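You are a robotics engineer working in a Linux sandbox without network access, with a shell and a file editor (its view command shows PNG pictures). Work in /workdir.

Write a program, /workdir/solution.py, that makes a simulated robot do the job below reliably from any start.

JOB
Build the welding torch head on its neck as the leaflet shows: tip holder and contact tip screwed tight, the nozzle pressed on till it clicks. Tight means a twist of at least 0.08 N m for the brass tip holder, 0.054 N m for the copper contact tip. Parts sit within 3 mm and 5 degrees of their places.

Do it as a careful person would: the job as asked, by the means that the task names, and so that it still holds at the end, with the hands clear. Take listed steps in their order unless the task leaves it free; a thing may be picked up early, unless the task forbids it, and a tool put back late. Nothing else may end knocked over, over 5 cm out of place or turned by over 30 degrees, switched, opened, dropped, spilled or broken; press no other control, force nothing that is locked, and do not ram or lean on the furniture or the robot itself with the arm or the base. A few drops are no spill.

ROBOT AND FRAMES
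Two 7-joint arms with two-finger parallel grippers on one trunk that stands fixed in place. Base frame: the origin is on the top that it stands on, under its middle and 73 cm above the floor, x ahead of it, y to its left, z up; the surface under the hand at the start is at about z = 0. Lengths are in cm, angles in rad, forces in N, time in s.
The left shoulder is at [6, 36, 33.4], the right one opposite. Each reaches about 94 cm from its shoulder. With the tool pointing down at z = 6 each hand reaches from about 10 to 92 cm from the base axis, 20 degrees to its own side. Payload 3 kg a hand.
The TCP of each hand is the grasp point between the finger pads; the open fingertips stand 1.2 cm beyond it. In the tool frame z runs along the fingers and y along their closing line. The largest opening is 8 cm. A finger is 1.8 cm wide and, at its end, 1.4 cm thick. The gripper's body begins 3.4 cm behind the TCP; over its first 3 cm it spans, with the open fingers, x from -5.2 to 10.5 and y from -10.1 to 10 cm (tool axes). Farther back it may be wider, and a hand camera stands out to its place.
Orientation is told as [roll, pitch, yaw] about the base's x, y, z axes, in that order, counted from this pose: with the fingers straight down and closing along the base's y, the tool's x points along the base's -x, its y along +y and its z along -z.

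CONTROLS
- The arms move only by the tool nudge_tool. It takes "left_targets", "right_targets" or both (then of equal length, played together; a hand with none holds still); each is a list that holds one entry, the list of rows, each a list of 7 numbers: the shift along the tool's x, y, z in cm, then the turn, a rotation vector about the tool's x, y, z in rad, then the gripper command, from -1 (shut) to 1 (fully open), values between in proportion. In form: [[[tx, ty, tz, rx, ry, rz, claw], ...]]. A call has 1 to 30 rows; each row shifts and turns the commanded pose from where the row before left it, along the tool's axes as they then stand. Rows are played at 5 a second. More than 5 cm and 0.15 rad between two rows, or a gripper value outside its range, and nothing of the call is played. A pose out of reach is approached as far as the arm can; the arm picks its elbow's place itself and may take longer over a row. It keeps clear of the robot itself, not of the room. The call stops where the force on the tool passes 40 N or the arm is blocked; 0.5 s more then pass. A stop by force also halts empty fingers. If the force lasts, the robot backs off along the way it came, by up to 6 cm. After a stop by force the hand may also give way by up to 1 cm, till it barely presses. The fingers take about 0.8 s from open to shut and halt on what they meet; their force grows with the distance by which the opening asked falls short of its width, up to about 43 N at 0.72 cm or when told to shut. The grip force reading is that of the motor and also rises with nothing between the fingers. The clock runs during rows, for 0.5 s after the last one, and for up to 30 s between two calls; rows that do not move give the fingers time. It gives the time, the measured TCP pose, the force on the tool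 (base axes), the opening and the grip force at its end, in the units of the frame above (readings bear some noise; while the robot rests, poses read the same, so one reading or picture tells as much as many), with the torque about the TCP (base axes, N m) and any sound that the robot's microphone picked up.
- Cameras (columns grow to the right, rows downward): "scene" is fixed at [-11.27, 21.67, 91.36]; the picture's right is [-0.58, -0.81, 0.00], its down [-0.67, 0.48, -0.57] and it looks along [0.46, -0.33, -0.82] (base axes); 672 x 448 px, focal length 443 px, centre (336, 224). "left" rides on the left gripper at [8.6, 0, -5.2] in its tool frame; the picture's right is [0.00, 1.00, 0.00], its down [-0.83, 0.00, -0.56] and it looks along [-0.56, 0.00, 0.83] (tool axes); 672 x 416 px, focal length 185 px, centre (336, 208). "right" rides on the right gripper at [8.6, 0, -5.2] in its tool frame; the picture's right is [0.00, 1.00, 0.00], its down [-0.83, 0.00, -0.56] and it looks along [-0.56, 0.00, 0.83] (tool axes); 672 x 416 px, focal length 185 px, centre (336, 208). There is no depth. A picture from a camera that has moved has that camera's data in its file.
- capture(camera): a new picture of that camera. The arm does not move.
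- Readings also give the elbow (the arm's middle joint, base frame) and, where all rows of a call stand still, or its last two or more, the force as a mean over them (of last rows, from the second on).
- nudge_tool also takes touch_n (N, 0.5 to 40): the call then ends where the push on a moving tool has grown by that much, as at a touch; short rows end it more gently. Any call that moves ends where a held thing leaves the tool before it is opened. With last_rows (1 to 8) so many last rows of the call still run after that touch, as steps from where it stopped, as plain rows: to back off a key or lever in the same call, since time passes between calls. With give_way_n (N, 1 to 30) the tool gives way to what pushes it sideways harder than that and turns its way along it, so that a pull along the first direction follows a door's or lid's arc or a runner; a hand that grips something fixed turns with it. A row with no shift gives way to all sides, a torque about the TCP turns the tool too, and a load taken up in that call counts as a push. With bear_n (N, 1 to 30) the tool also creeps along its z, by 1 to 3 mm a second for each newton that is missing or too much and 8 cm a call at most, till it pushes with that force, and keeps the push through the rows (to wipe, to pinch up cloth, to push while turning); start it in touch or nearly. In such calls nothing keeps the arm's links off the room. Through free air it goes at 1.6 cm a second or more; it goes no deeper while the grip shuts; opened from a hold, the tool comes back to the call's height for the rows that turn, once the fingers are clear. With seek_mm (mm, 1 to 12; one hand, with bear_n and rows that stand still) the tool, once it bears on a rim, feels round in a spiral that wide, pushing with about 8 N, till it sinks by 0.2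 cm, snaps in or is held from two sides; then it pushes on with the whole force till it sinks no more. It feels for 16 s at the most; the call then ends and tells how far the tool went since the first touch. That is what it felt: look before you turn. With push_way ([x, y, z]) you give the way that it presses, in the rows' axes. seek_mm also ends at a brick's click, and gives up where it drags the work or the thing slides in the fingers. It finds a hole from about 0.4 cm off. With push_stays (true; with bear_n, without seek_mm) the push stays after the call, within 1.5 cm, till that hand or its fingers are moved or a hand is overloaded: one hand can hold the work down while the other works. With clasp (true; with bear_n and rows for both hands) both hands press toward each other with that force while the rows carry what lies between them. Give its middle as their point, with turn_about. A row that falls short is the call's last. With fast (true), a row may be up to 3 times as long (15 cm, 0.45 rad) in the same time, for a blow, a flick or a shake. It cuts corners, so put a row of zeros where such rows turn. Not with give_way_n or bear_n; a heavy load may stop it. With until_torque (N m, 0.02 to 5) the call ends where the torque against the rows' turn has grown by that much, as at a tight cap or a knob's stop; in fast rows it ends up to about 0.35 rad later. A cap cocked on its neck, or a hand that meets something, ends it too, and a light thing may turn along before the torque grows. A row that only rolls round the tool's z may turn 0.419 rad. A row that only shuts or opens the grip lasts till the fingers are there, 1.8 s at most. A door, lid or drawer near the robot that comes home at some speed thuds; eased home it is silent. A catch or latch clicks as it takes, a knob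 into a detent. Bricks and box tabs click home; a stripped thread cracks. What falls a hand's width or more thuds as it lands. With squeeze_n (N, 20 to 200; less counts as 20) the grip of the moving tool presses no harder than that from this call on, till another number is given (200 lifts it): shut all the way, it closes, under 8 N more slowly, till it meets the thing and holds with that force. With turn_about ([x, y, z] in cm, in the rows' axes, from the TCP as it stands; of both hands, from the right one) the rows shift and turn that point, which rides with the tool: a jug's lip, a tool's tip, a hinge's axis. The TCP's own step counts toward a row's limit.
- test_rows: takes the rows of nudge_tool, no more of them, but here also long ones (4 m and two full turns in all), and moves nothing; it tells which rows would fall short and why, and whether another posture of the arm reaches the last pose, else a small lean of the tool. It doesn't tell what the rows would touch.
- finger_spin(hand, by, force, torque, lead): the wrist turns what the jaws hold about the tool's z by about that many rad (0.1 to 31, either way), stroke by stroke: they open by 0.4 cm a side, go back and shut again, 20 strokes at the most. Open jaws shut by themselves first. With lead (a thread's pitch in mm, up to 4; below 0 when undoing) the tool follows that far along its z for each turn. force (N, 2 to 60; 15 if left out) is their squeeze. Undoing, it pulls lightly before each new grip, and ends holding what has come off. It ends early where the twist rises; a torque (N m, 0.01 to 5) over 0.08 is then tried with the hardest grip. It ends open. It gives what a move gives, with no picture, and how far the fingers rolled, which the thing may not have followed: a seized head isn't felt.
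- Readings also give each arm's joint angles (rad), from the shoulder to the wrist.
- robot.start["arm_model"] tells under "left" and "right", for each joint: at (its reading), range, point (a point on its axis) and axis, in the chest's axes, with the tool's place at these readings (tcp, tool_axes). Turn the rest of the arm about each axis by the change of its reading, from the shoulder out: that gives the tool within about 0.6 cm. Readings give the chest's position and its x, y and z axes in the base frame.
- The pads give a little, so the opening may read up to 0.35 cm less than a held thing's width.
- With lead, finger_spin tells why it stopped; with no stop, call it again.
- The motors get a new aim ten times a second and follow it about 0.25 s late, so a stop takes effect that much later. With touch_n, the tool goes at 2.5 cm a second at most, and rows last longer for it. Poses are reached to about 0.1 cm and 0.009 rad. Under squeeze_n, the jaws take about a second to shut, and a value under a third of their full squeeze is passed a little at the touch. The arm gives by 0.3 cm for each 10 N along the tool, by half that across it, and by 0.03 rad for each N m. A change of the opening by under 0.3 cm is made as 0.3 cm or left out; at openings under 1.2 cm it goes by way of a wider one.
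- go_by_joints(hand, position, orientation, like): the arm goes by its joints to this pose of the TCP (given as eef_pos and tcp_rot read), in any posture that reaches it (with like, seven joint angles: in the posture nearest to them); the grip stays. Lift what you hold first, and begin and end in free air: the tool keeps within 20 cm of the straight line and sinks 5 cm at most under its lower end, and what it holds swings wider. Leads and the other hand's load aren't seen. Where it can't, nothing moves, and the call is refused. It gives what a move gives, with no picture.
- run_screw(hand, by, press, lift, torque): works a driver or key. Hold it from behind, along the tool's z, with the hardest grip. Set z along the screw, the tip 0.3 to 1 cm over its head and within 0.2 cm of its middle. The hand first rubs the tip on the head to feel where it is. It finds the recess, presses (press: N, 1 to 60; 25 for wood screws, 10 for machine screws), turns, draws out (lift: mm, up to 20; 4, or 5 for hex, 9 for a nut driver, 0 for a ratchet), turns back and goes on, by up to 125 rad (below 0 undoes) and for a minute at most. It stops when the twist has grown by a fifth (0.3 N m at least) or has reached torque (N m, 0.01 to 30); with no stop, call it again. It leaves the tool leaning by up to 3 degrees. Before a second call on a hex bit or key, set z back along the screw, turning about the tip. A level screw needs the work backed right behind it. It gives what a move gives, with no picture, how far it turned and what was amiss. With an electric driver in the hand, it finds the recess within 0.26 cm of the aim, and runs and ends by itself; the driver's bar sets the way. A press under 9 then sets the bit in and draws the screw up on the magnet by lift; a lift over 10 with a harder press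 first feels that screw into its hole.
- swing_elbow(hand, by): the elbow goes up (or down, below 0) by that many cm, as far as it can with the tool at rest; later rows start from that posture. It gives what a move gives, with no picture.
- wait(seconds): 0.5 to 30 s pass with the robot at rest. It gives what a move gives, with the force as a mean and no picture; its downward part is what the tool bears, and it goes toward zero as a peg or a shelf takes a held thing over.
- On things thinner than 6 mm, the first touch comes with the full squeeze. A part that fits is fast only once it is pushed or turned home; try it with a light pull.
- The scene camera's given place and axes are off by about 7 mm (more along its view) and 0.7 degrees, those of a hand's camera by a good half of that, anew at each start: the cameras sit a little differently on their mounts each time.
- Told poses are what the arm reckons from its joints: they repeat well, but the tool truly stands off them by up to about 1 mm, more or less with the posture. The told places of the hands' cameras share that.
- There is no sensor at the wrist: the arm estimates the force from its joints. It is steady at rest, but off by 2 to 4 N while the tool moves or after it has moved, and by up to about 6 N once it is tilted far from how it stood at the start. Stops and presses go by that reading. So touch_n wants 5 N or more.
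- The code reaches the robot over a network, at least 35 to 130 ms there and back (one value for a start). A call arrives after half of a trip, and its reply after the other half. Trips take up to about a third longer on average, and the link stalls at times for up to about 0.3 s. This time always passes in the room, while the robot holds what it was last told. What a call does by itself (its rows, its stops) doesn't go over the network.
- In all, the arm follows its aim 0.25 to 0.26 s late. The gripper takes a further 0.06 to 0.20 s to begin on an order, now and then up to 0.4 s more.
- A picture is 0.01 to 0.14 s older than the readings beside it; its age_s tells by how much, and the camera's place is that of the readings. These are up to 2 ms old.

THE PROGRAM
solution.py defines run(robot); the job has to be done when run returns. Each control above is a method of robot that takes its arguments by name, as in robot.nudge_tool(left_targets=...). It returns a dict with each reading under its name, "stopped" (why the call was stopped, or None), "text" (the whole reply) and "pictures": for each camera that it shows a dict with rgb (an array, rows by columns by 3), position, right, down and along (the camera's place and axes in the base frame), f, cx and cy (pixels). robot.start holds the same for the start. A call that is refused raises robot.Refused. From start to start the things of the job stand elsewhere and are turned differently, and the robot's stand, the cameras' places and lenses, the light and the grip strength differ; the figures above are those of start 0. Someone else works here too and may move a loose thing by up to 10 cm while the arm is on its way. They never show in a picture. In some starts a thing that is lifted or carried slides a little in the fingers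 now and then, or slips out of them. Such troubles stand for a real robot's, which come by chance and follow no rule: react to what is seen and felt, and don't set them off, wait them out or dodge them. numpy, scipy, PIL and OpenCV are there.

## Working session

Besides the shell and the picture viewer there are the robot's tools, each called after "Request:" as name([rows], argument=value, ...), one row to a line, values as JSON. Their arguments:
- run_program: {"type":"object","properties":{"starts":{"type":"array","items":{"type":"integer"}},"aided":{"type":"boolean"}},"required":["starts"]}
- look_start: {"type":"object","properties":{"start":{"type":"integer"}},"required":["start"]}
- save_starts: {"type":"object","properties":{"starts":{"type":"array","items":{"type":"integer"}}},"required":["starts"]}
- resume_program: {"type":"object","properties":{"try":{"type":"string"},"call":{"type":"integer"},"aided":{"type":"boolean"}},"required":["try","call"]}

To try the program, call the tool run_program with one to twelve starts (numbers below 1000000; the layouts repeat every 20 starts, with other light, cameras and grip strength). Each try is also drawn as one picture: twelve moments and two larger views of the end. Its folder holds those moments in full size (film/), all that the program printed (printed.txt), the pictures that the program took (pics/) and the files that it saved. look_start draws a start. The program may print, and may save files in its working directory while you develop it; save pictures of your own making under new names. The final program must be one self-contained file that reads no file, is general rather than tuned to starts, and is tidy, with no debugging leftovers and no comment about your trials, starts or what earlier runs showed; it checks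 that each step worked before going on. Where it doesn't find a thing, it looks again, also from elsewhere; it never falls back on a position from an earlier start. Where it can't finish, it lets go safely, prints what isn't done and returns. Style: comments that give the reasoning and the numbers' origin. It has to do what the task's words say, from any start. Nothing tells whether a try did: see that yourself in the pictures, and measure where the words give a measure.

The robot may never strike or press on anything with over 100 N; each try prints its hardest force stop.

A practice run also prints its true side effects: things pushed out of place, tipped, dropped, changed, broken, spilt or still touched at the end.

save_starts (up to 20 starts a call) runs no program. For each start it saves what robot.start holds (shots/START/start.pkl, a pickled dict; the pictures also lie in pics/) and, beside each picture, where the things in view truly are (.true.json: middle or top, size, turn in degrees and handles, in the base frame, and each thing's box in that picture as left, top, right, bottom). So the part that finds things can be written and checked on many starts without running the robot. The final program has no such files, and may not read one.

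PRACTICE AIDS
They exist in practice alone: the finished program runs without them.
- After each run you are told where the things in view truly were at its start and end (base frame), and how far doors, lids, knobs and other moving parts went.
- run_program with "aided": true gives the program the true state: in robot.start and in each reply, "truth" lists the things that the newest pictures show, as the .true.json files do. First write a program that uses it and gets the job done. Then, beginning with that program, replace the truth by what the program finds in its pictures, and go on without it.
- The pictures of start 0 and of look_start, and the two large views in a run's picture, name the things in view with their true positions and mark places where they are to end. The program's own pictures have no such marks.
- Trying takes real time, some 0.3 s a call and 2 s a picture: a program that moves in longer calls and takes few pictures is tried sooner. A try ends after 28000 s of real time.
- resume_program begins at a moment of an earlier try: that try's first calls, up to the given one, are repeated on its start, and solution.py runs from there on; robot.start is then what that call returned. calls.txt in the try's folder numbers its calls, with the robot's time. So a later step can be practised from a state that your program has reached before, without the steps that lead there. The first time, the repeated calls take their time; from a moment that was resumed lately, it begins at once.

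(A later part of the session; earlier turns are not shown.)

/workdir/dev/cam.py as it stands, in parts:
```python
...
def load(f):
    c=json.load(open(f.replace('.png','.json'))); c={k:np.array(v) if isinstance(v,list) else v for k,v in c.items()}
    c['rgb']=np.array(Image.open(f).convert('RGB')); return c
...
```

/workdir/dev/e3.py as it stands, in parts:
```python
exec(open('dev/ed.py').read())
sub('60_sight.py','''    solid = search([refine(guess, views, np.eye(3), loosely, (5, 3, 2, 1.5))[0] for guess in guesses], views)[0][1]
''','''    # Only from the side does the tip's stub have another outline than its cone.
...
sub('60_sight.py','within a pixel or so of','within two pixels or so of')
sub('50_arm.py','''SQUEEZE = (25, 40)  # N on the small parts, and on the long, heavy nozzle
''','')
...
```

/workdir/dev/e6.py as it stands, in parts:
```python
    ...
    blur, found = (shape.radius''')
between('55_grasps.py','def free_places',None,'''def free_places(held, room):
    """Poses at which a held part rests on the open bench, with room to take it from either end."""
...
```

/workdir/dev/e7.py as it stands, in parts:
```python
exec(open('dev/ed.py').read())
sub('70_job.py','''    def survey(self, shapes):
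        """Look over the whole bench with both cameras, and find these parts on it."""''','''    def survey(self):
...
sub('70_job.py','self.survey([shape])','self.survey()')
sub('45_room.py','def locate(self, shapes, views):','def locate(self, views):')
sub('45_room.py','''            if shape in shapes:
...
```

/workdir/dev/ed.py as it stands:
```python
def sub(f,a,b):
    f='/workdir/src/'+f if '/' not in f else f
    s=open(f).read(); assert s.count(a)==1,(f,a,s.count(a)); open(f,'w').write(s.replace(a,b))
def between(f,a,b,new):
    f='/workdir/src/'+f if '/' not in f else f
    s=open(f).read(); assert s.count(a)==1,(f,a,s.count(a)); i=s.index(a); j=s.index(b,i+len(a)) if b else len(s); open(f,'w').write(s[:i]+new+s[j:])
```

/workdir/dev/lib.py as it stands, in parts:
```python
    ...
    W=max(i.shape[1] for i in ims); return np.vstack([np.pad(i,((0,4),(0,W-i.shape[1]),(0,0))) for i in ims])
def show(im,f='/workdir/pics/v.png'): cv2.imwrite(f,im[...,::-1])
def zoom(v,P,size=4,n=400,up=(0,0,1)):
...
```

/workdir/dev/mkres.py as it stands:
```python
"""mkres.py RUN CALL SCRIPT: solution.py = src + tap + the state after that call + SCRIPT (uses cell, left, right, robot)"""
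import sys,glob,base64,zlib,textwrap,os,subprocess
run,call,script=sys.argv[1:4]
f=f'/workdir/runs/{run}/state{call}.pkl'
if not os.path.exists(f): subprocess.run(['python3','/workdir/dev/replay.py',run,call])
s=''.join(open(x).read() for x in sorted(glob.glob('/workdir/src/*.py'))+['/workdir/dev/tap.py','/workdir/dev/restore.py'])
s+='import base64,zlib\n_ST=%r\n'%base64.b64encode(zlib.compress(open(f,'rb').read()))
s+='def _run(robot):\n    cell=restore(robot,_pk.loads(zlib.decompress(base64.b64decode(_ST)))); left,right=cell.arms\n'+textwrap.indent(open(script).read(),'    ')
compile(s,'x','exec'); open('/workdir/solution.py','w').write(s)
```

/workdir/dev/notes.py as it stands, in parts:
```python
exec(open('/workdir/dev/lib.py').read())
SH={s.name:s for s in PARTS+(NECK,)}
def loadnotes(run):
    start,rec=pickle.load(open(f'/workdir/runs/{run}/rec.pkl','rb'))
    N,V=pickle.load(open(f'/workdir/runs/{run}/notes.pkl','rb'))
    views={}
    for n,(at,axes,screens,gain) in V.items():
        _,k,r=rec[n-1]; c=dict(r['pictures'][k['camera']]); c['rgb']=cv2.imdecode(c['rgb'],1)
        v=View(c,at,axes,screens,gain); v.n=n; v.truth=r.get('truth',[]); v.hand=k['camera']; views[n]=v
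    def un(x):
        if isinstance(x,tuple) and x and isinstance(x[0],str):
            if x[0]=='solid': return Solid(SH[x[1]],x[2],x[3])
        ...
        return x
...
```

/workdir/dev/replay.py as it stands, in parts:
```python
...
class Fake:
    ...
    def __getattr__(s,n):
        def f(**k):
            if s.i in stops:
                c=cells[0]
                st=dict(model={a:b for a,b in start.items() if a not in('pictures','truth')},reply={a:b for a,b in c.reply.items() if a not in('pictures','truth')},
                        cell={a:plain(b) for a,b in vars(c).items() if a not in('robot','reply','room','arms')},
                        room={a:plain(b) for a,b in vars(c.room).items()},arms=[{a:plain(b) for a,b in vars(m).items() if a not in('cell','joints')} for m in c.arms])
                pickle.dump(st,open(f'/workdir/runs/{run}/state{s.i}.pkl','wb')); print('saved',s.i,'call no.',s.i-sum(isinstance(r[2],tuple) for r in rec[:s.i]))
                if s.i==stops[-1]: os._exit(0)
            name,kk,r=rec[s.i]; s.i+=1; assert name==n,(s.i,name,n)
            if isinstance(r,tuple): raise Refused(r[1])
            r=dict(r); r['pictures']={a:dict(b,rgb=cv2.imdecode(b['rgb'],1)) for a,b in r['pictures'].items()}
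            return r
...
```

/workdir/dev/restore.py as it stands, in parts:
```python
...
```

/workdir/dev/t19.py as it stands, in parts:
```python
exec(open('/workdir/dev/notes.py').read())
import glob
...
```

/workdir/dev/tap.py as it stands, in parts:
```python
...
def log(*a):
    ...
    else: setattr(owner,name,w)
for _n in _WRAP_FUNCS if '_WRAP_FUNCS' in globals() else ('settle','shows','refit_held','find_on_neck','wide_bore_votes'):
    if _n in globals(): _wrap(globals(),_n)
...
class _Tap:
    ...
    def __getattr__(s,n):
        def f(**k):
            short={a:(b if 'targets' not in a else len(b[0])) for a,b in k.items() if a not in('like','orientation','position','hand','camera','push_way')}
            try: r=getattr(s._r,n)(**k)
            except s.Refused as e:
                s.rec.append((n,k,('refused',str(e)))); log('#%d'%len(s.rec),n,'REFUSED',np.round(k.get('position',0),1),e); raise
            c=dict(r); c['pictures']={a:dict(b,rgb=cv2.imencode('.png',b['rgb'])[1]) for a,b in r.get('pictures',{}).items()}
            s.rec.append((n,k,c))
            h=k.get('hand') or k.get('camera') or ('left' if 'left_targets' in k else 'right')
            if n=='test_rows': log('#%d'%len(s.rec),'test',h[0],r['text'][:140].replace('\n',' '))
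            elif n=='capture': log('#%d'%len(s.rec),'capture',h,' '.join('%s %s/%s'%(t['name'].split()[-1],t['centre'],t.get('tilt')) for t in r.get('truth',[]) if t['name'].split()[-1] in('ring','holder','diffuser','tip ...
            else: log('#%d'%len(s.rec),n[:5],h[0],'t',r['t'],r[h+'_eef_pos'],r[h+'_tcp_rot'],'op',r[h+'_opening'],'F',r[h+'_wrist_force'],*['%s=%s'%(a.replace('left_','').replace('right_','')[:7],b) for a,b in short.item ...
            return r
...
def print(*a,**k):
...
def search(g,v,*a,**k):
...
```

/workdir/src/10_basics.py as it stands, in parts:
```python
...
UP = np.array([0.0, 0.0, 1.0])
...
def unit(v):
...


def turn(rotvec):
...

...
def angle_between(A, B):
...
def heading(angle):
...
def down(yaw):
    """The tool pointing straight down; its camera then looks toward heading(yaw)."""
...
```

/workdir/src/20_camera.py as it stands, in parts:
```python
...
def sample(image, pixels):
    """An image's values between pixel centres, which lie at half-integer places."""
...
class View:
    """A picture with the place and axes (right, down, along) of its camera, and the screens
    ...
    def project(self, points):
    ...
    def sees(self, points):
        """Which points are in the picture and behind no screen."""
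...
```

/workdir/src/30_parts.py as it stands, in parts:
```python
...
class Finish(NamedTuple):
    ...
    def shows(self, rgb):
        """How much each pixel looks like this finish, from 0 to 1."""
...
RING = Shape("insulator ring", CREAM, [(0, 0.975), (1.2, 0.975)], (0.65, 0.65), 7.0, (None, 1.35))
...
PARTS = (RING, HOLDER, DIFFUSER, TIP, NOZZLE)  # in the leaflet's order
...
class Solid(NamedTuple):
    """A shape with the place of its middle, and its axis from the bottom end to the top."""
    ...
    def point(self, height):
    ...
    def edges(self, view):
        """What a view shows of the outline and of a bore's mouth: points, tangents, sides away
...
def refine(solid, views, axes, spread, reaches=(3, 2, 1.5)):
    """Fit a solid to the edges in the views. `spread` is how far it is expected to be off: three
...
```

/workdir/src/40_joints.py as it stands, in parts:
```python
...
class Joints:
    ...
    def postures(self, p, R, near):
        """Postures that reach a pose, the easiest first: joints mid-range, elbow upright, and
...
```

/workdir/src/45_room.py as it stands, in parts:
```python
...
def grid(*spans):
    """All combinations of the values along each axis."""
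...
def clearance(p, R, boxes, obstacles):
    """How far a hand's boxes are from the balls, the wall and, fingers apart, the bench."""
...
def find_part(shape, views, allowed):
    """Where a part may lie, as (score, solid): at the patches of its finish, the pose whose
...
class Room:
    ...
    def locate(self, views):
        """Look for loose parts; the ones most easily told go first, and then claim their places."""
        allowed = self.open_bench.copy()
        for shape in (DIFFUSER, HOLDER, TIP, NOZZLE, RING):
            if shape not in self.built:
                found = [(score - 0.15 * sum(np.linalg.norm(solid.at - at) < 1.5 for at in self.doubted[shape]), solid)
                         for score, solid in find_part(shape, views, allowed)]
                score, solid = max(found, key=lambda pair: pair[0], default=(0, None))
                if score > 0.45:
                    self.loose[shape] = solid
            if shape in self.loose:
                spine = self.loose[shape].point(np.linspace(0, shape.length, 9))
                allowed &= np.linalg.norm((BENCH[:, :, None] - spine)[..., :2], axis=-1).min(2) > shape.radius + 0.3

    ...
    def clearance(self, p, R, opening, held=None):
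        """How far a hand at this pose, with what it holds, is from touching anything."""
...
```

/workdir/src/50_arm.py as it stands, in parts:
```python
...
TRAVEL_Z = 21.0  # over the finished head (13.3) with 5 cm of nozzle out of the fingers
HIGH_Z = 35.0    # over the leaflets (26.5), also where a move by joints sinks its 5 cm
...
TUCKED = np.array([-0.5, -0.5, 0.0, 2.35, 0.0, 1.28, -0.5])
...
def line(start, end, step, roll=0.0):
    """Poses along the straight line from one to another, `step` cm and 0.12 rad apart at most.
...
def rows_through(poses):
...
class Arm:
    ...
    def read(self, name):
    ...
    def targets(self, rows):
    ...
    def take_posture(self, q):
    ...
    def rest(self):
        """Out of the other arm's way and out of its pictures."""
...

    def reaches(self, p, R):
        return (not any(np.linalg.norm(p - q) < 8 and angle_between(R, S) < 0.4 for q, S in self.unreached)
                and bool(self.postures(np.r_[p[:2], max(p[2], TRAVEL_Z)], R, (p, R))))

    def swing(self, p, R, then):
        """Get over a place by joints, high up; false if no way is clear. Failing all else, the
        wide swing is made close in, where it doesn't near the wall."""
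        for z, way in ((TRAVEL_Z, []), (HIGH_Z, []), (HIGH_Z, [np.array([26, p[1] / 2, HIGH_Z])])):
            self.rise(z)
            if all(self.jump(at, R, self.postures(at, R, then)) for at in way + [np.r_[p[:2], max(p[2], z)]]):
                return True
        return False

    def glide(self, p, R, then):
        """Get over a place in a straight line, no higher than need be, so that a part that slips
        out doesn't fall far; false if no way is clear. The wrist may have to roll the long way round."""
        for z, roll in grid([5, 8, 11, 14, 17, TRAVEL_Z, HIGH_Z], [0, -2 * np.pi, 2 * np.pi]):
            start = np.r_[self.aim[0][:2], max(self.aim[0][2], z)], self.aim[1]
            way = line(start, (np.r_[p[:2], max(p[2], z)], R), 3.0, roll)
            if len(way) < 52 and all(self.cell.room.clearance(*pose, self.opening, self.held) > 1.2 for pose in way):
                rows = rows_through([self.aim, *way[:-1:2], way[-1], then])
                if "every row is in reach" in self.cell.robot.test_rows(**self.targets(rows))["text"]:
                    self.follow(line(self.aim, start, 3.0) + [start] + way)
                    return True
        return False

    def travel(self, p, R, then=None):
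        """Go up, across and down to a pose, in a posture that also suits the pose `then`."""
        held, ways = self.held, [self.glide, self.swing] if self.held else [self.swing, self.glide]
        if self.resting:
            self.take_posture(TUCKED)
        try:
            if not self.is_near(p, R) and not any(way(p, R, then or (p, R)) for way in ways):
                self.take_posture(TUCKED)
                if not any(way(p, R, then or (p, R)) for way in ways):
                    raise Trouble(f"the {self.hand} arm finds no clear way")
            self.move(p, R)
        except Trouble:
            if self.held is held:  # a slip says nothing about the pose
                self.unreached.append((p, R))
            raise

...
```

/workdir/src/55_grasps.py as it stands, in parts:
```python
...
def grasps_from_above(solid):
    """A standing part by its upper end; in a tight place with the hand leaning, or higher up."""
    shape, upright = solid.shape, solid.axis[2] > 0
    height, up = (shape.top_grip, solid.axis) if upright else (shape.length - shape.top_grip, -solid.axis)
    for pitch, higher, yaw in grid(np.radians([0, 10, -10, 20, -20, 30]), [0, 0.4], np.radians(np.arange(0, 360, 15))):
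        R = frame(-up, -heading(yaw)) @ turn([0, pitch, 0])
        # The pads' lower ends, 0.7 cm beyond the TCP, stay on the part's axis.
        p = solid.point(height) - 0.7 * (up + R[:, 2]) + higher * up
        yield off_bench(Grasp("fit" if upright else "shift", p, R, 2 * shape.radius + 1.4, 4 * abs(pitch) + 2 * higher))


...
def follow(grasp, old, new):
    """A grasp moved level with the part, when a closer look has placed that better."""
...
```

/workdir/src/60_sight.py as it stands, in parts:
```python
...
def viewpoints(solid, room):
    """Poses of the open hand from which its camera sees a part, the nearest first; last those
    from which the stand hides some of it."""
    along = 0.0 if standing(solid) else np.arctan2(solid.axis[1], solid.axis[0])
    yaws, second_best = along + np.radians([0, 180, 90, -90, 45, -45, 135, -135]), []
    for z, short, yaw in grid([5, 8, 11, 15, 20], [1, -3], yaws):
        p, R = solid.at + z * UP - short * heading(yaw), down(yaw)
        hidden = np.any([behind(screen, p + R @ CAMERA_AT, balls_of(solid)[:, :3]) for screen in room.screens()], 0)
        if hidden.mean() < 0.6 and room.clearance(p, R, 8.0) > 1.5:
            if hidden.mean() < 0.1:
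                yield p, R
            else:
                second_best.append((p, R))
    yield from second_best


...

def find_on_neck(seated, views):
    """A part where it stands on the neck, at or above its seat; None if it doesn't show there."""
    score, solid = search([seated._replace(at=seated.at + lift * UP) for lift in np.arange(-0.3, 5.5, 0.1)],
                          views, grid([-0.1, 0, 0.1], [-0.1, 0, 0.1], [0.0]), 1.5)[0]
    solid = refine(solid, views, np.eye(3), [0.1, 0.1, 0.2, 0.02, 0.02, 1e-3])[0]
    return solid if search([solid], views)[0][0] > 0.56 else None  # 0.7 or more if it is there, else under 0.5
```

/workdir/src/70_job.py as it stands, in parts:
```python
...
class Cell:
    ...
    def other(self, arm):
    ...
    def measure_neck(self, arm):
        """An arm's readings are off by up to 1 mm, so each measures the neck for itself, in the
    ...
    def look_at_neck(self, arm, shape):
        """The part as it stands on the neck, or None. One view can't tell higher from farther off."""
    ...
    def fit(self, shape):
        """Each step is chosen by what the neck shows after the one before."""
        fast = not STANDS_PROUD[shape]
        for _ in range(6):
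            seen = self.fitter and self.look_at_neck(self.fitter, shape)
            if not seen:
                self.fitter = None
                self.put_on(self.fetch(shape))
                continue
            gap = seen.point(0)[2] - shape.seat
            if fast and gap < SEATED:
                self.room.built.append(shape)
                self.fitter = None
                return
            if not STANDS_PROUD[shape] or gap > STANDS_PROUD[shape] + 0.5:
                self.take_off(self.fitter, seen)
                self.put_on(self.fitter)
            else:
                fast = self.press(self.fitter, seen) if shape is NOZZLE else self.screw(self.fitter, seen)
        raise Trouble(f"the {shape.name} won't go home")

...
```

```bash
cd /workdir; python3 - <<'E'
import json,glob,numpy as np,pickle
rows=[]
for s in range(20):
    seen={}
    for f in glob.glob(f'/workdir/shots/{s}/pics/*.true.json'):
        d=json.load(open(f)); d=d if isinstance(d,list) else d.get('things',d)
        for t in d:
            n=t['name'].split()[-1]
            if n in('ring','holder','diffuser','tip','nozzle'): seen[n]=t
    for n,t in seen.items():
        c=np.array(t['centre']); rows.append((min(np.hypot(c[0]-6,abs(c[1])-36),99),s,n,c[:2].tolist(),t['tilt']))
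    if len(seen)<5: print(s,'only',list(seen))
for r in sorted(rows)[:12]: print('%.1f'%r[0],*r[1:])
print(sorted((r[3][0],r[1],r[2],r[3][1]) for r in rows)[:8])
st,rec=pickle.load(open('/workdir/runs/044_start119/rec.pkl','rb'))
print(rec[75][2]['text']); st,rec=pickle.load(open('/workdir/runs/043_start0/rec.pkl','rb')); print(rec[166][2]['text']); print(rec[401][2]['text'])
E
cat > /tmp/v.py <<'E'
exec(open('/workdir/dev/notes.py').read())
import inspect as I
print(I.getsource(tiles) if False else '')
N,V,rec=loadnotes('044_start105')
s=Solid(RING,np.array([37,11.99,7.6]),UP)
for n in (104,106): print(n,search([s],[V[n]])[0][0],len(s.edges(V[n])[0]))
ims=[]
for n in (104,106):
    v=V[n]; u,w=v.project(s.at).astype(int); im=cv2.resize(np.clip(v.rgb[w-50:w+50,u-50:u+50],0,255).astype('uint8'),None,fx=6,fy=6,interpolation=cv2.INTER_CUBIC)
    for p in v.project(s.edges(v)[0]): cv2.circle(im,tuple(((p-[u-50,w-50])*6).astype(int)),2,(255,0,0),-1)
    ims.append(im)
cv2.imwrite('/workdir/pics/v.png',np.hstack(ims)[...,::-1])
E
python3 /tmp/v.py
```

```text
12 only ['ring', 'diffuser', 'holder', 'nozzle']
15.7 19 ring [21.7, 35.7] 0
18.4 10 nozzle [13.8, 19.3] 90
18.5 8 tip [20.8, -24.9] 90
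19.3 1 tip [16.5, 19.8] 90
20.4 4 holder [20.2, -21.3] 90
22.0 4 diffuser [23.8, 23.0] 0
22.3 4 ring [11.8, 14.5] 0
22.9 10 holder [24.4, 22.4] 90
24.3 5 holder [24.6, 20.3] 90
24.5 17 holder [27.8, 24.8] 90
25.3 5 diffuser [31.3, 34.5] 0
25.7 0 nozzle [28.4, -23.5] 90
[(11.8, 4, 'ring', 14.5), (12.5, 11, 'ring', 6.6), (12.9, 0, 'diffuser', -3.3), (12.9, 19, 'nozzle', 5.8), (13.2, 8, 'nozzle', 1.7), (13.8, 10, 'nozzle', 19.3), (14.2, 6, 'nozzle', 7.3), (15.1, 1, 'ring', 6.8)]
right hand would fall short: row 4, 5, 6, 7, 8 (row 4: the arm would meet the other arm; short by 2.4 cm and 0.0 rad; no clear posture reaches the last pose from here; it does with the tool turned by [0.262, 0.035, 0.0] rad about the base axes)
left hand would fall short: row 4, 5, 6, 7, 8, 9, 10, 11, 12, 13, 14, 15 (row 4: joint 7 at its end (1 is at the shoulder); short by 1.2 cm and 0.227 rad; another posture of the arm reaches the last pose)
left hand would fall short: row 10, 11, 12, 13, 14, 15, 16, 17, 18, 19, 20, 21, 22, 23 (row 10: the arm would meet the robot's body; short by 0.4 cm and 0.07 rad; another posture of the arm reaches the last pose)

104 0.5697157118055556 66
106 0.4208817187650704 66
```

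View /workdir/pics/v.png

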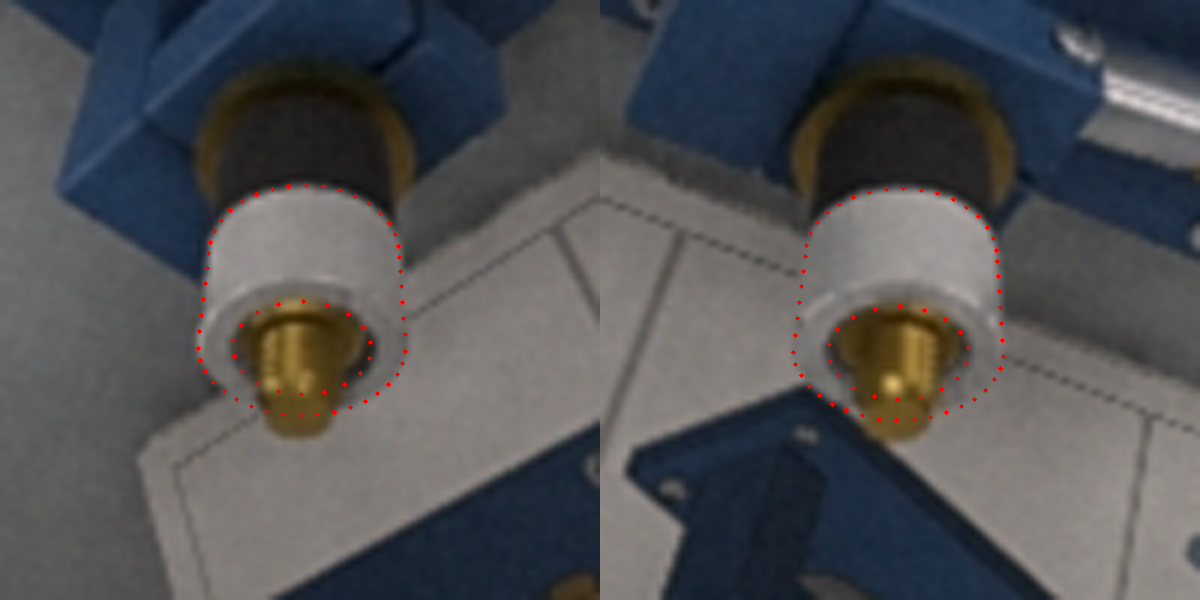

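```bash
cd /workdir; cat dev/lib.py | head -30; cat > /tmp/t1.py <<'E'
exec(open('/workdir/dev/notes.py').read())
import glob,re,pickle
D=[]
for f in sorted(glob.glob('/workdir/runs/0[34]*/notes.pkl')):
    run=f.split('/')[-2]
    try: N,V,rec=loadnotes(run)
    except Exception as e: continue
    calls=[(a,r) for n,a,r in N if n=='find_on_neck']
    if not calls: continue
    # the bare neck: views of measure_neck
    lg=open(f'/workdir/runs/{run}/log.txt').read()
    bare=[]
    for m in re.findall(r'>> measure_neck.*?= neck',lg,re.S): bare.append([V[int(k)] for k in re.findall(r'#(\d+) capture',m)])
    for k,(a,r) in enumerate(calls):
        tr=[t for t in a[1][-1].truth if t['name'].split()[-1]==a[0].shape.name.split()[-1]]
        on=bool(tr) and np.hypot(*(np.array(tr[0]['centre'])-a[0].at)[:2])<0.5 and tr[0]['centre'][2]>7 or (not tr and r is not None)
        pack=lambda vs:[(v.rgb.astype('float16'),v.f,v.centre,v.at,v.axes,v.screens) for v in vs]
        D.append((run,a[0].shape.name,a[0].at,on,pack(a[1])))
        i=[s.name for s in PARTS].index(a[0].shape.name)
        if on and i<4 and (k+1==len(calls) or calls[k+1][0][0].shape is not a[0].shape):
            s=PARTS[i+1]; D.append((run,s.name,np.r_[a[0].at[:2],s.seat+s.length/2],False,pack(a[1])))
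    for vs in bare: D.append((run,RING.name,np.r_[calls[0][0][0].at[:2],7.6],False,pack([vs[0],vs[2]])))
pickle.dump(D,open('/tmp/onneck.pkl','wb')); print(len(D))
E
python3 /tmp/t1.py
```

```text
import glob,pickle,sys
for _f in sorted(glob.glob('/workdir/src/*.py')): exec(compile(open(_f).read(),_f,'exec'))
np.set_printoptions(precision=3,suppress=True,linewidth=170)
def loadlog(f,cal=None):
    L=pickle.load(open(f,'rb')); E={}
    for h in ('left','right'):
        P=[(c,c['open']) for c in L if c['hand']==h and c['tag']=='cal']
        if P: E[h],q=calibrate(P); print(h,E[h],round(q,2))
        elif cal: E[h]=cal[h]
    for c in L:
        if c['hand'] in E:
            p,R=c['tool']; a,A=mounted(E[c['hand']]); c['view']=View(c,p+R@a,R@A)
    return L,E
def rect(v,P,axis,w,lo,hi,S=150):
    """rectify onto plane through axis facing camera, with grid"""
    P=np.array(P,float); axis=unit(np.array(axis,float)); e=unit(np.cross(axis,v.at-P))
    xs=np.arange(-w,w,1/S)+.5/S; zs=np.arange(hi,lo,-1/S)-.5/S
    X=P+xs[None,:,None]*e+zs[:,None,None]*axis
    im=cv2.remap(v.rgb,(v.project(X)-.5).astype(np.float32),None,cv2.INTER_CUBIC)
    for x in np.arange(-int(w*2)/2,w,.5):
        for z in np.arange(np.ceil(lo*2)/2,hi,.5):
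            cv2.circle(im,(int((x+w)*S),int((hi-z)*S)),2 if (x%1==0 and z%1==0) else 1,(255,0,0),-1)
    for z in np.arange(np.ceil(lo),hi): cv2.putText(im,'%g'%z,(2,int((hi-z)*S)+4),0,.45,(255,255,0),1)
    return im
def hcat(ims):
    H=max(i.shape[0] for i in ims); return np.hstack([np.pad(i,((0,H-i.shape[0]),(0,4),(0,0))) for i in ims])
def vcat(ims):
    W=max(i.shape[1] for i in ims); return np.vstack([np.pad(i,((0,4),(0,W-i.shape[1]),(0,0))) for i in ims])
def show(im,f='/workdir/pics/v.png'): cv2.imwrite(f,im[...,::-1])
def zoom(v,P,size=4,n=400,up=(0,0,1)):
151
```

```bash
cd /workdir; cat > /tmp/t2.py <<'E'
exec(open('/workdir/dev/notes.py').read())
D=pickle.load(open('/tmp/onneck.pkl','rb'))
def un(p): return View(dict(rgb=p[0].astype('float32'),f=p[1],cx=p[2][0],cy=p[2][1]),p[3],p[4],p[5])
def fit(seated,views):
    score, solid = search([seated._replace(at=seated.at + lift * UP) for lift in np.arange(-0.3, 5.5, 0.1)], views, grid([-0.1, 0, 0.1], [-0.1, 0, 0.1], [0.0]), 1.5)[0]
    solid = refine(solid, views, np.eye(3), [0.1, 0.1, 0.2, 0.02, 0.02, 1e-3])[0]
    return search([solid], views)[0][0],solid
def wall(solid,view):
    sh=solid.shape; h,a=grid(np.linspace(.15,.85,8)*sh.length,np.linspace(-.7,.7,7)).T
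    front=unit((view.at-solid.at)*[1,1,0]); out=np.outer(np.cos(a),front)+np.outer(np.sin(a),np.cross(UP,front))
    P=solid.point(h)+np.interp(h-sh.length/2,sh.s,sh.r)[:,None]*out
    P=P[view.sees(P)]
    if not len(P): return 0
    rgb=sample(view.rgb,view.project(P)[None])
    sat=cv2.cvtColor(rgb,cv2.COLOR_RGB2HSV)[...,1]
    return sh.finish.shows(rgb).mean() if sh.finish.mix else np.mean((sat<0.25)&(rgb.mean(-1)>(70 if sh is RING else 0)))
R={}
for run,name,at,on,vs in D:
    vs=[un(p) for p in vs]; seated=Solid(SH[name],at,UP); sc,so=fit(seated,vs)
    R.setdefault((name,on),[]).append((sc,np.mean([wall(so,v) for v in vs]),so.at[2]-at[2]))
for k in sorted(R):
    a=np.array(sorted(R[k])); print(k,len(a)); 
    for j in range(3): print('   ',(a[:,j]*100).round().astype(int))
E
python3 /tmp/t2.py
```

```text
('contact tip', False) 10
    [ 4 10 11 11 14 15 16 17 18 27]
    [ 0  1  1  0  0  1  1 13 12  2]
    [424 211 399 443 450 330 334 -35 -42 370]
('contact tip', True) 18
    [74 76 77 77 77 77 78 79 79 79 79 79 79 79 80 80 81 81]
    [97 97 96 97 95 92 98 97 95 97 97 97 98 97 98 97 97 97]
    [ 34  37  20  28  -5  -5  35 -19  -5  34  37 -16  34  32 -12  -7  -9  -6]
('gas diffuser', False) 10
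    [31 31 32 33 33 34 34 35 35 35]
    [0 0 0 0 0 4 0 1 1 0]
    [-10  20  -2   4  26 -16   5  22  24  24]
('gas diffuser', True) 10
    [69 73 75 76 77 77 79 79 80 80]
    [97 97 97 98 98 97 97 97 97 97]
    [ 3  8  6  7 10  7  5  6  6  7]
('gas nozzle', False) 9
    [42 42 42 43 43 44 45 49 51]
    [38 42 40 38 40 41 46 46 46]
    [-24 -12 158 -23 -20 -18 -18 -26 -12]
('gas nozzle', True) 18
    [70 70 72 73 73 74 74 76 76 77 77 78 78 80 80 80 81 82]
    [ 98  98  99  98 100 100 100 100 100  97  96 100  97 100 100  97 100  98]
    [ -1  -4  -2   1  86  64  89  -2  68  -6  -4  65  -3 121  93  -1  89  69]
('insulator ring', False) 28
    [35 37 38 38 38 39 39 41 41 41 41 42 42 42 43 43 43 43 43 43 44 44 45 45 45 46 46 48]
    [0 0 0 0 0 0 0 0 0 0 0 0 0 1 0 0 0 0 0 0 0 0 0 0 0 0 0 0]
    [16 -6  8 -7  3 16 23  6  5 17 31 16 16 33 12 17 41 17 14  0  6 10 19 30  9  2 17 14]
('insulator ring', True) 14
    [54 61 68 69 70 70 70 71 71 71 72 73 73 73]
    [100 100 100 100 100 100 100 100 100 100 100 100 100 100]
    [-2 -1  0  0 -1 -2  0  0  0 -1  4 -2 -2  1]
('tip holder', False) 14
    [12 13 13 15 17 18 19 19 20 20 21 21 22 24]
    [32 34 39 30 32 38  1 34 36  2  0 35 36 33]
    [  9  -4 -10  15  -7  -6 433   0  -7 326 443  10 -19   9]
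('tip holder', True) 20
    [76 76 77 80 80 80 81 81 81 82 83 83 84 84 84 84 85 85 85 86]
    [93 93 94 95 92 93 95 92 91 94 94 92 94 92 92 93 94 92 95 94]
    [ 49  49  42  43  48  45  47  -8  -8  48  45  -9  47 -11  -7  -2  -3  -9  -8  -5]
```

```bash
cd /workdir; cat > /tmp/s1.py <<'E'
def T(arm,p,R):
    t=robot._r.test_rows(**arm.targets(rows_through([arm.aim,(p,R)])))['text']
    return '.' if 'no clear' in t else 'Y' if 'every' in t or 'another' in t else '?'
ring=Solid(RING,np.array([21.7,35.7,0.6]),UP)
def table(arm,pitches,z=0):
    for pitch in pitches:
        s=''; k=''
        for yaw in np.radians(np.arange(0,360,30)):
            R=down(yaw)@turn([0,np.radians(pitch),0]); p=ring.at+[0,0,0.9+z]
            s+=T(arm,p,R); k+='c' if cell.room.clearance(p,R,3.3,)<0.05 and 0 else 'Y' if arm.postures(p,R,(p,R)) else '.'
        log(arm.hand,'z',z,'pitch',pitch,s,'ik',k)
import time
log('left at',left.read('joint angles'))
table(right,(0,20,-20)); table(right,(0,),20)
for q in ([-1.75,0.1,1.3,1.9,-0.1,1.28,-0.5],[-1.2,-0.3,0,2.0,0,1.28,-0.5],[-2.4,0.5,0,1.6,0,1.1,-0.5]):
    try:
        left.take_posture(np.array(q)); log('left at',left.read('joint angles'),left.read('elbow'),left.p); table(right,(0,20))
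    except Exception as e: log('ERR',e)
left.take_posture(TUCKED); right.rest()
table(left,(20,30,40,-20,-30,-40))
E
python3 dev/mkres.py 044_start119 72 /tmp/s1.py; grep -n "^7[0-3] " runs/044_start119/calls.txt; grep -n "^#1[0-3]\b" runs/044_start119/log.txt | cut -c1-100; grep -n "#7[0-2] " runs/044_start119/log.txt | cut -c1-100;  grep -n "joint angles\|range" runs/044_start119/printed.txt | head -2; python3 - <<'E'
import pickle,numpy as np
np.set_printoptions(precision=2,suppress=True,linewidth=200)
st,rec=pickle.load(open('/workdir/runs/044_start119/rec.pkl','rb'))
for h in ('left','right'):
    m=st['arm_model'][h]
    print(h); print(np.c_[m['at'],m['range'],m['point'],m['axis']])
print(rec[70][2]['left_elbow'])
E
```

```text
saved 72 call no. 72
70:70 147.9 s go_by_joints
71:71 150.7 s go_by_joints
72:72 153.4 s go_by_joints
73:73 157.2 s go_by_joints
12:#10 nudge l t 21.2 [23.99, -9.97, 30.04] [0.002, 0.594, 0.0] op 1.19 F [0.3, 0.5, 0.9] targets=1 
13:#11 capture left ring [21.7, 35.7, 0.6]/0 diffuser [30.9, 13.8, 1.1]/0 holder [31.6, 6.8, 0.7]/90
14:#12 nudge l t 22.5 [23.99, -9.97, 30.03] [0.002, 0.594, 0.002] op 3.97 F [0.4, 0.4, 1.0] targets=
15:#13 capture left ring [21.7, 35.7, 0.6]/0 diffuser [30.9, 13.8, 1.1]/0 holder [31.6, 6.8, 0.7]/90
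81:#70 go_by l t 147.9 [41.35, 55.31, 41.88] [0.002, -0.014, -0.004] op 7.97 F [-0.1, -0.9, 1.0] 
82:#71 go_by l t 150.7 [54.91, 62.1, 37.81] [-0.035, 0.057, -0.082] op 7.97 F [0.6, -0.8, 1.1] 
83:#72 go_by r t 153.4 [41.37, -55.31, 41.86] [-0.007, -0.005, -0.003] op 8.0 F [0.7, -1.0, 1.2] 
left
[[ -0.35  -2.86   2.86   6.    36.     0.     0.     0.    -1.  ]
 [ -0.61  -1.73   1.73   6.    36.     0.    -0.34   0.94   0.  ]
 [ -0.03  -2.86   2.86 -10.93  29.79  25.96   0.54   0.2   -0.82]
 [  2.54   0.1    3.04  -4.64  32.32  30.66  -0.36   0.93  -0.01]
 [ -0.02  -2.86   2.86  31.55  46.38  24.71  -0.87  -0.34   0.36]
 [  1.21  -0.58   3.12  31.55  46.38  24.71  -0.36   0.93  -0.  ]
 [ -0.37  -3.65   2.08  39.77  49.54  14.02  -0.    -0.     1.  ]]
right
[[  0.64  -2.86   2.86   6.   -36.     0.     0.     0.     1.  ]
 [  0.19  -1.73   1.73   6.   -36.     0.    -0.6    0.8    0.  ]
 [  0.08  -2.86   2.86  10.88 -32.33  31.01   0.15   0.12   0.98]
 [  1.82   0.1    3.04  16.91 -26.92  29.42  -0.67   0.75   0.02]
 [ -0.02  -2.86   2.86  45.39  -1.36  20.59   0.67   0.61  -0.42]
 [  1.13  -0.58   3.12  45.39  -1.36  20.59  -0.67   0.74  -0.  ]
 [  0.74  -3.65   2.08  51.92   4.54   9.89   0.     0.    -1.  ]]
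[13.17, 42.2, 64.72]
```

Request:
resume_program(try="044_start119", call=72, aided=true)

```text
start 119: the program ran to its end; ended at 187 s after 198 calls; force stops 0; side effects: none; picture: runs/045_start119/film.png
truly, at the start (base frame, cm): insulator ring middle [21.7, 35.7, 0.6], turned 90.0 degrees; gas diffuser middle [30.9, 13.8, 1.1], turned 46.0 degrees; brass tip holder middle [31.6, 6.8, 0.7], turned -180.0 degrees; copper contact tip middle [38.8, -3.2, 0.5], turned 119.0 degrees; gas nozzle middle [12.9, 5.8, 1.2], turned 30.0 degrees; torch head leaflet middle [58.7, 17.1, 13.3], turned -95.0 degrees; striped capacitor middle [42.0, -16.5, 3.5], turned -90.0 degrees; striped capacitor middle [35.0, -16.5, 3.5], turned 0.0 degrees; contact tip rack middle [26.0, 5.5, 0.6], turned -90.0 degrees; board relay middle [42.5, -22.9, 2.1], turned 0.0 degrees; striped capacitor middle [28.0, -16.5, 3.5], turned -180.0 degrees; pink parts pad middle [35.0, -19.5, 0.6], turned -90.0 degrees; board relay middle [35.5, -22.9, 2.1], turned 0.0 degrees
truly, at the end (base frame, cm): insulator ring middle [21.7, 35.7, 0.6], turned 90.0 degrees; gas diffuser middle [30.9, 13.8, 1.1], turned 46.0 degrees; brass tip holder middle [31.6, 6.8, 0.7], turned -180.0 degrees; copper contact tip middle [38.8, -3.2, 0.5], turned 119.0 degrees; gas nozzle middle [12.9, 5.8, 1.2], turned 30.0 degrees; power board leaflet middle [62.4, -40.0, 13.3], turned -90.0 degrees; grey parts pad middle [35.0, -60.5, 1.1], turned -90.0 degrees; fan housing middle [36.0, -80.5, 2.1], turned -90.0 degrees
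```

```bash
cd /workdir; grep -v "^#" runs/045_start119/log.txt | cut -c1-160
```

```text
left at [-1.66  0.08  1.2   1.9  -0.08  1.28 -0.51]
right z 0 pitch 0 .....YYY.... ik YYYYYYYYYYYY
right z 0 pitch 20 ............ ik YY..YYYYYYYY
right z 0 pitch -20 .....YYY.... ik YYYYYYYY...Y
right z 20 pitch 0 ............ ik YYYYYYYYYYYY
left at [-1.66  0.08  1.2   1.9  -0.08  1.28 -0.51] [13.21 42.18 64.72] [54.93 62.11 37.8 ]
right z 0 pitch 0 .....YYY.... ik YYYYYYYYYYYY
right z 0 pitch 20 ............ ik YY..YYYYYYYY
left at [-1.19 -0.3  -0.01  2.    0.    1.28 -0.51] [ 5.3  34.7  66.01] [24.02 82.3  50.24]
right z 0 pitch 0 .....YYY.... ik YYYYYYYYYYYY
right z 0 pitch 20 ............ ik YY..YYYYYYYY
left at [-2.39  0.5  -0.01  1.6   0.01  1.1  -0.51] [-10.49  51.21  57.21] [-43.68  81.42  23.79]
right z 0 pitch 0 .....YYY.... ik YYYYYYYYYYYY
right z 0 pitch 20 ............ ik YY..YYYYYYYY
left z 0 pitch 20 ............ ik ...YY...YY..
left z 0 pitch 30 ...........Y ik ....Y...Y...
left z 0 pitch 40 YYY........Y ik YYY.......YY
left z 0 pitch -20 .....YYY.... ik ..YY.....Y..
left z 0 pitch -30 .....YYY.... ik ............
left z 0 pitch -40 .....YYYY... ik ....YYYYY...
```

View /workdir/runs/045_start119/film.png

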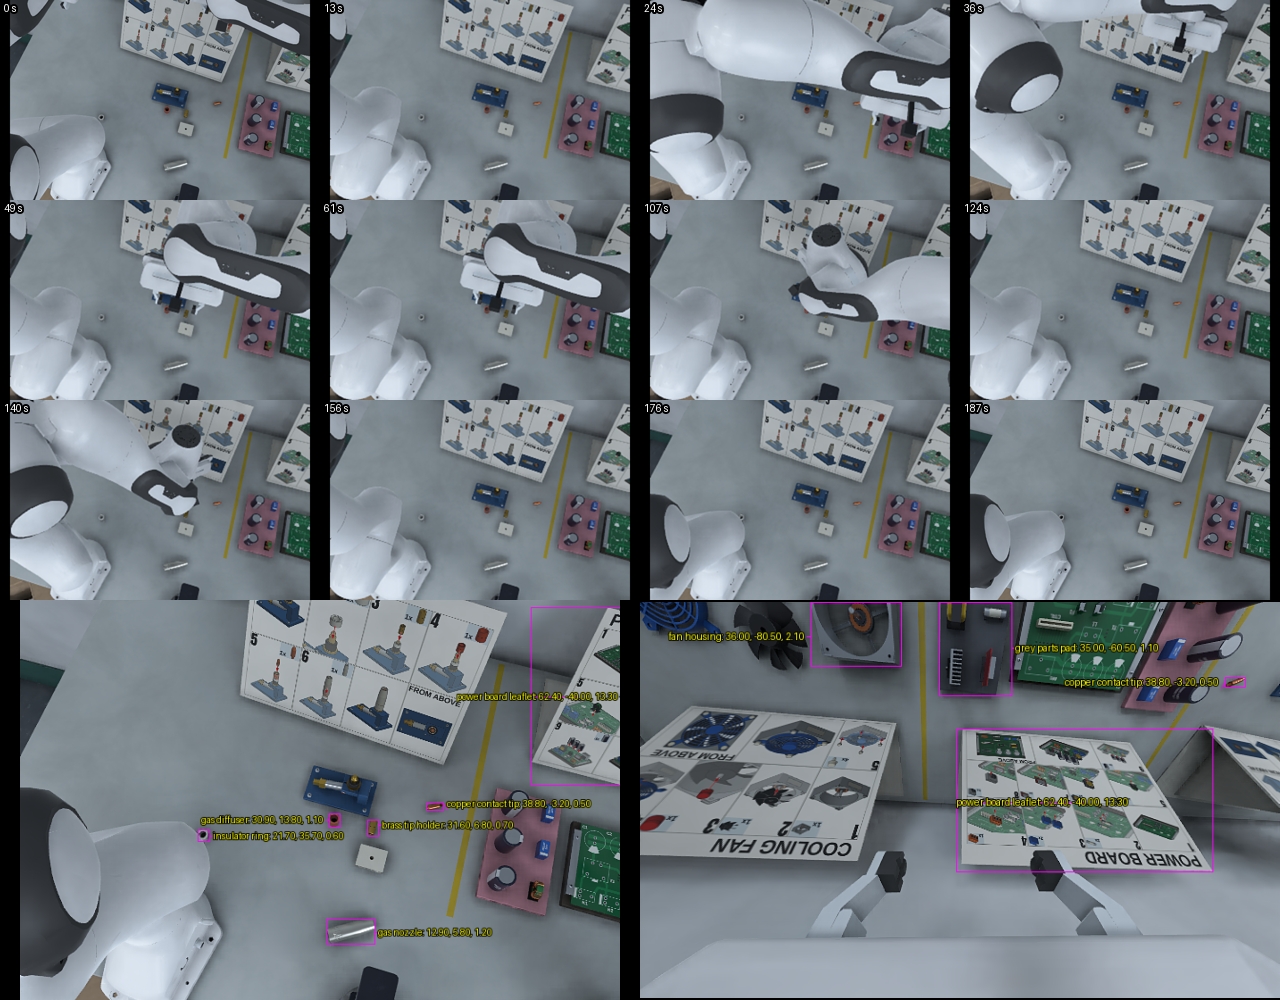

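```bash
cd /workdir; cat > /tmp/e5.py <<'E'
exec(open('/workdir/dev/ed.py').read())
between('60_sight.py','def find_on_neck',None,'''def wall_share(solid, view):
    """How much of the wall that an upright part turns to the camera has the part's colour."""
    shape, front = solid.shape, (view.at - solid.at)
    height, angle = grid(np.linspace(0.15, 0.85, 8) * shape.length, np.linspace(-0.7, 0.7, 7)).T
    out = np.array([heading(a) for a in angle + np.arctan2(front[1], front[0])])
    wall = solid.point(height) + np.interp(height - shape.length / 2, shape.s, shape.r)[:, None] * out
    rgb = sample(view.rgb, view.project(wall)[None])
    # What a pale part covers on the neck is brass, red or copper.
    like = shape.finish.shows(rgb) if shape.finish.mix else np.ptp(rgb, axis=-1) < 0.25 * rgb.max(-1)
    seen = view.sees(wall)
    return np.sum(like * seen) / max(seen.sum(), 1)


def find_on_neck(seated, views):
    """A part where it stands on the neck, at or above its seat; None if it doesn't show there."""
    score, solid = search([seated._replace(at=seated.at + lift * UP) for lift in np.arange(-0.3, 5.5, 0.1)],
                          views, grid([-0.1, 0, 0.1], [-0.1, 0, 0.1], [0.0]), 1.5)[0]
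    solid = refine(solid, views, np.eye(3), [0.1, 0.1, 0.2, 0.02, 0.02, 1e-3])[0]
    # Outline and colour add up to over 1.5 if it is there, and otherwise to under 1.
    return solid if search([solid], views)[0][0] + np.mean([wall_share(solid, view) for view in views]) > 1.25 else None
''')
sub('60_sight.py','''    for z, short, yaw in grid([5, 8, 11, 15, 20], [1, -3], yaws):''','''    for z, short, yaw in grid([5, 8, 11, 15, 20], [1, -3, 7], yaws):''')
sub('60_sight.py',"            if hidden.mean() < 0.1:\n","            if hidden.mean() < 0.1 and short < 7:\n")
sub('60_sight.py',"from which the stand hides some of it.","from which the view is flat, or the stand hides some of it.")
sub('70_job.py','''            seen = self.fitter and self.look_at_neck(self.fitter, shape)
            if not seen:
                self.fitter = None
''','''            seen = self.fitter and shape not in self.room.loose and self.look_at_neck(self.fitter, shape)
            if not seen:
''')
between('45_room.py','                found = [(score - 0.15','            if shape in self.loose:','''                found = [(score - 0.15 * sum(np.linalg.norm(solid.at - at) < 1.5 for at in self.doubted[shape]), solid)
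                         for score, solid in find_part(shape, views, allowed) if score > 0.45]
                if found:
                    self.loose[shape] = max(found, key=lambda pair: pair[0])[1]
''')
between('50_arm.py','    def reaches(self','    def swing','''    def test(self, poses):
        """What the robot says about a way through these poses; nothing moves."""
        return self.cell.robot.test_rows(**self.targets(rows_through([self.aim, *poses])))["text"]

    def reaches(self, p, R):
        """Whether the joints allow a pose and the way down to it, clear of the robot's own body."""
        if (any(np.linalg.norm(p - q) < 8 and angle_between(R, S) < 0.4 for q, S in self.unreached)
                or not self.postures(np.r_[p[:2], max(p[2], TRAVEL_Z)], R, (p, R))):
            return False
        self.cell.other(self).rest()
        return not any("no clear posture" in self.test([(p + z * UP, R)]) for z in (3.5, 0))

''')
between('50_arm.py','        for z, roll in grid([5, 8','    def travel','''        for z, roll in grid([5, 8, 11, 14, 17, TRAVEL_Z, HIGH_Z], [0, -2 * np.pi, 2 * np.pi]):
            start = np.r_[self.aim[0][:2], max(z, min(self.aim[0][2], p[2]))], self.aim[1]
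            way = line(start, (np.r_[p[:2], max(z, p[2])], R), 3.0, roll)
            if (len(way) < 52 and all(self.cell.room.clearance(*pose, self.opening, self.held) > 1.2 for pose in way)
                    and "every row is in reach" in self.test([*way[:-1:2], way[-1], then])):
                self.follow(line(self.aim, start, 3.0) + [start] + way)
                return True
        return False

''')
sub('55_grasps.py','np.radians([0, 10, -10, 20, -20, 30]), [0, 0.4]','np.radians([0, 10, -10, 20, -20, -25, 30, 40]), [0, 0.4]')
sub('/workdir/dev/tap.py',"r['text'][:140].replace('\\n',' '))","r['text'][:3],r['text'].split('(row')[-1][:150].replace('\\n',' '))")
sub('/workdir/dev/replay.py',"for a,b in r['pictures'].items()}","for a,b in r.get('pictures',{}).items()}")
E
python3 /tmp/e5.py; cat > /tmp/t3.py <<'E'
exec(open('/workdir/dev/notes.py').read())
D=pickle.load(open('/tmp/onneck.pkl','rb'))
def un(p): return View(dict(rgb=p[0].astype('float32'),f=p[1],cx=p[2][0],cy=p[2][1]),p[3],p[4],p[5])
bad=0
for run,name,at,on,vs in D:
    if 'ring' in name or 'nozzle' in name:
        vs=[un(p) for p in vs]; r=find_on_neck(Solid(SH[name],at,UP),vs); bad+=(r is not None)!=bool(on)
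print('bad',bad)
E
python3 /tmp/t3.py; ./mk.sh dev/tap.py
```

```text
bad 0
```

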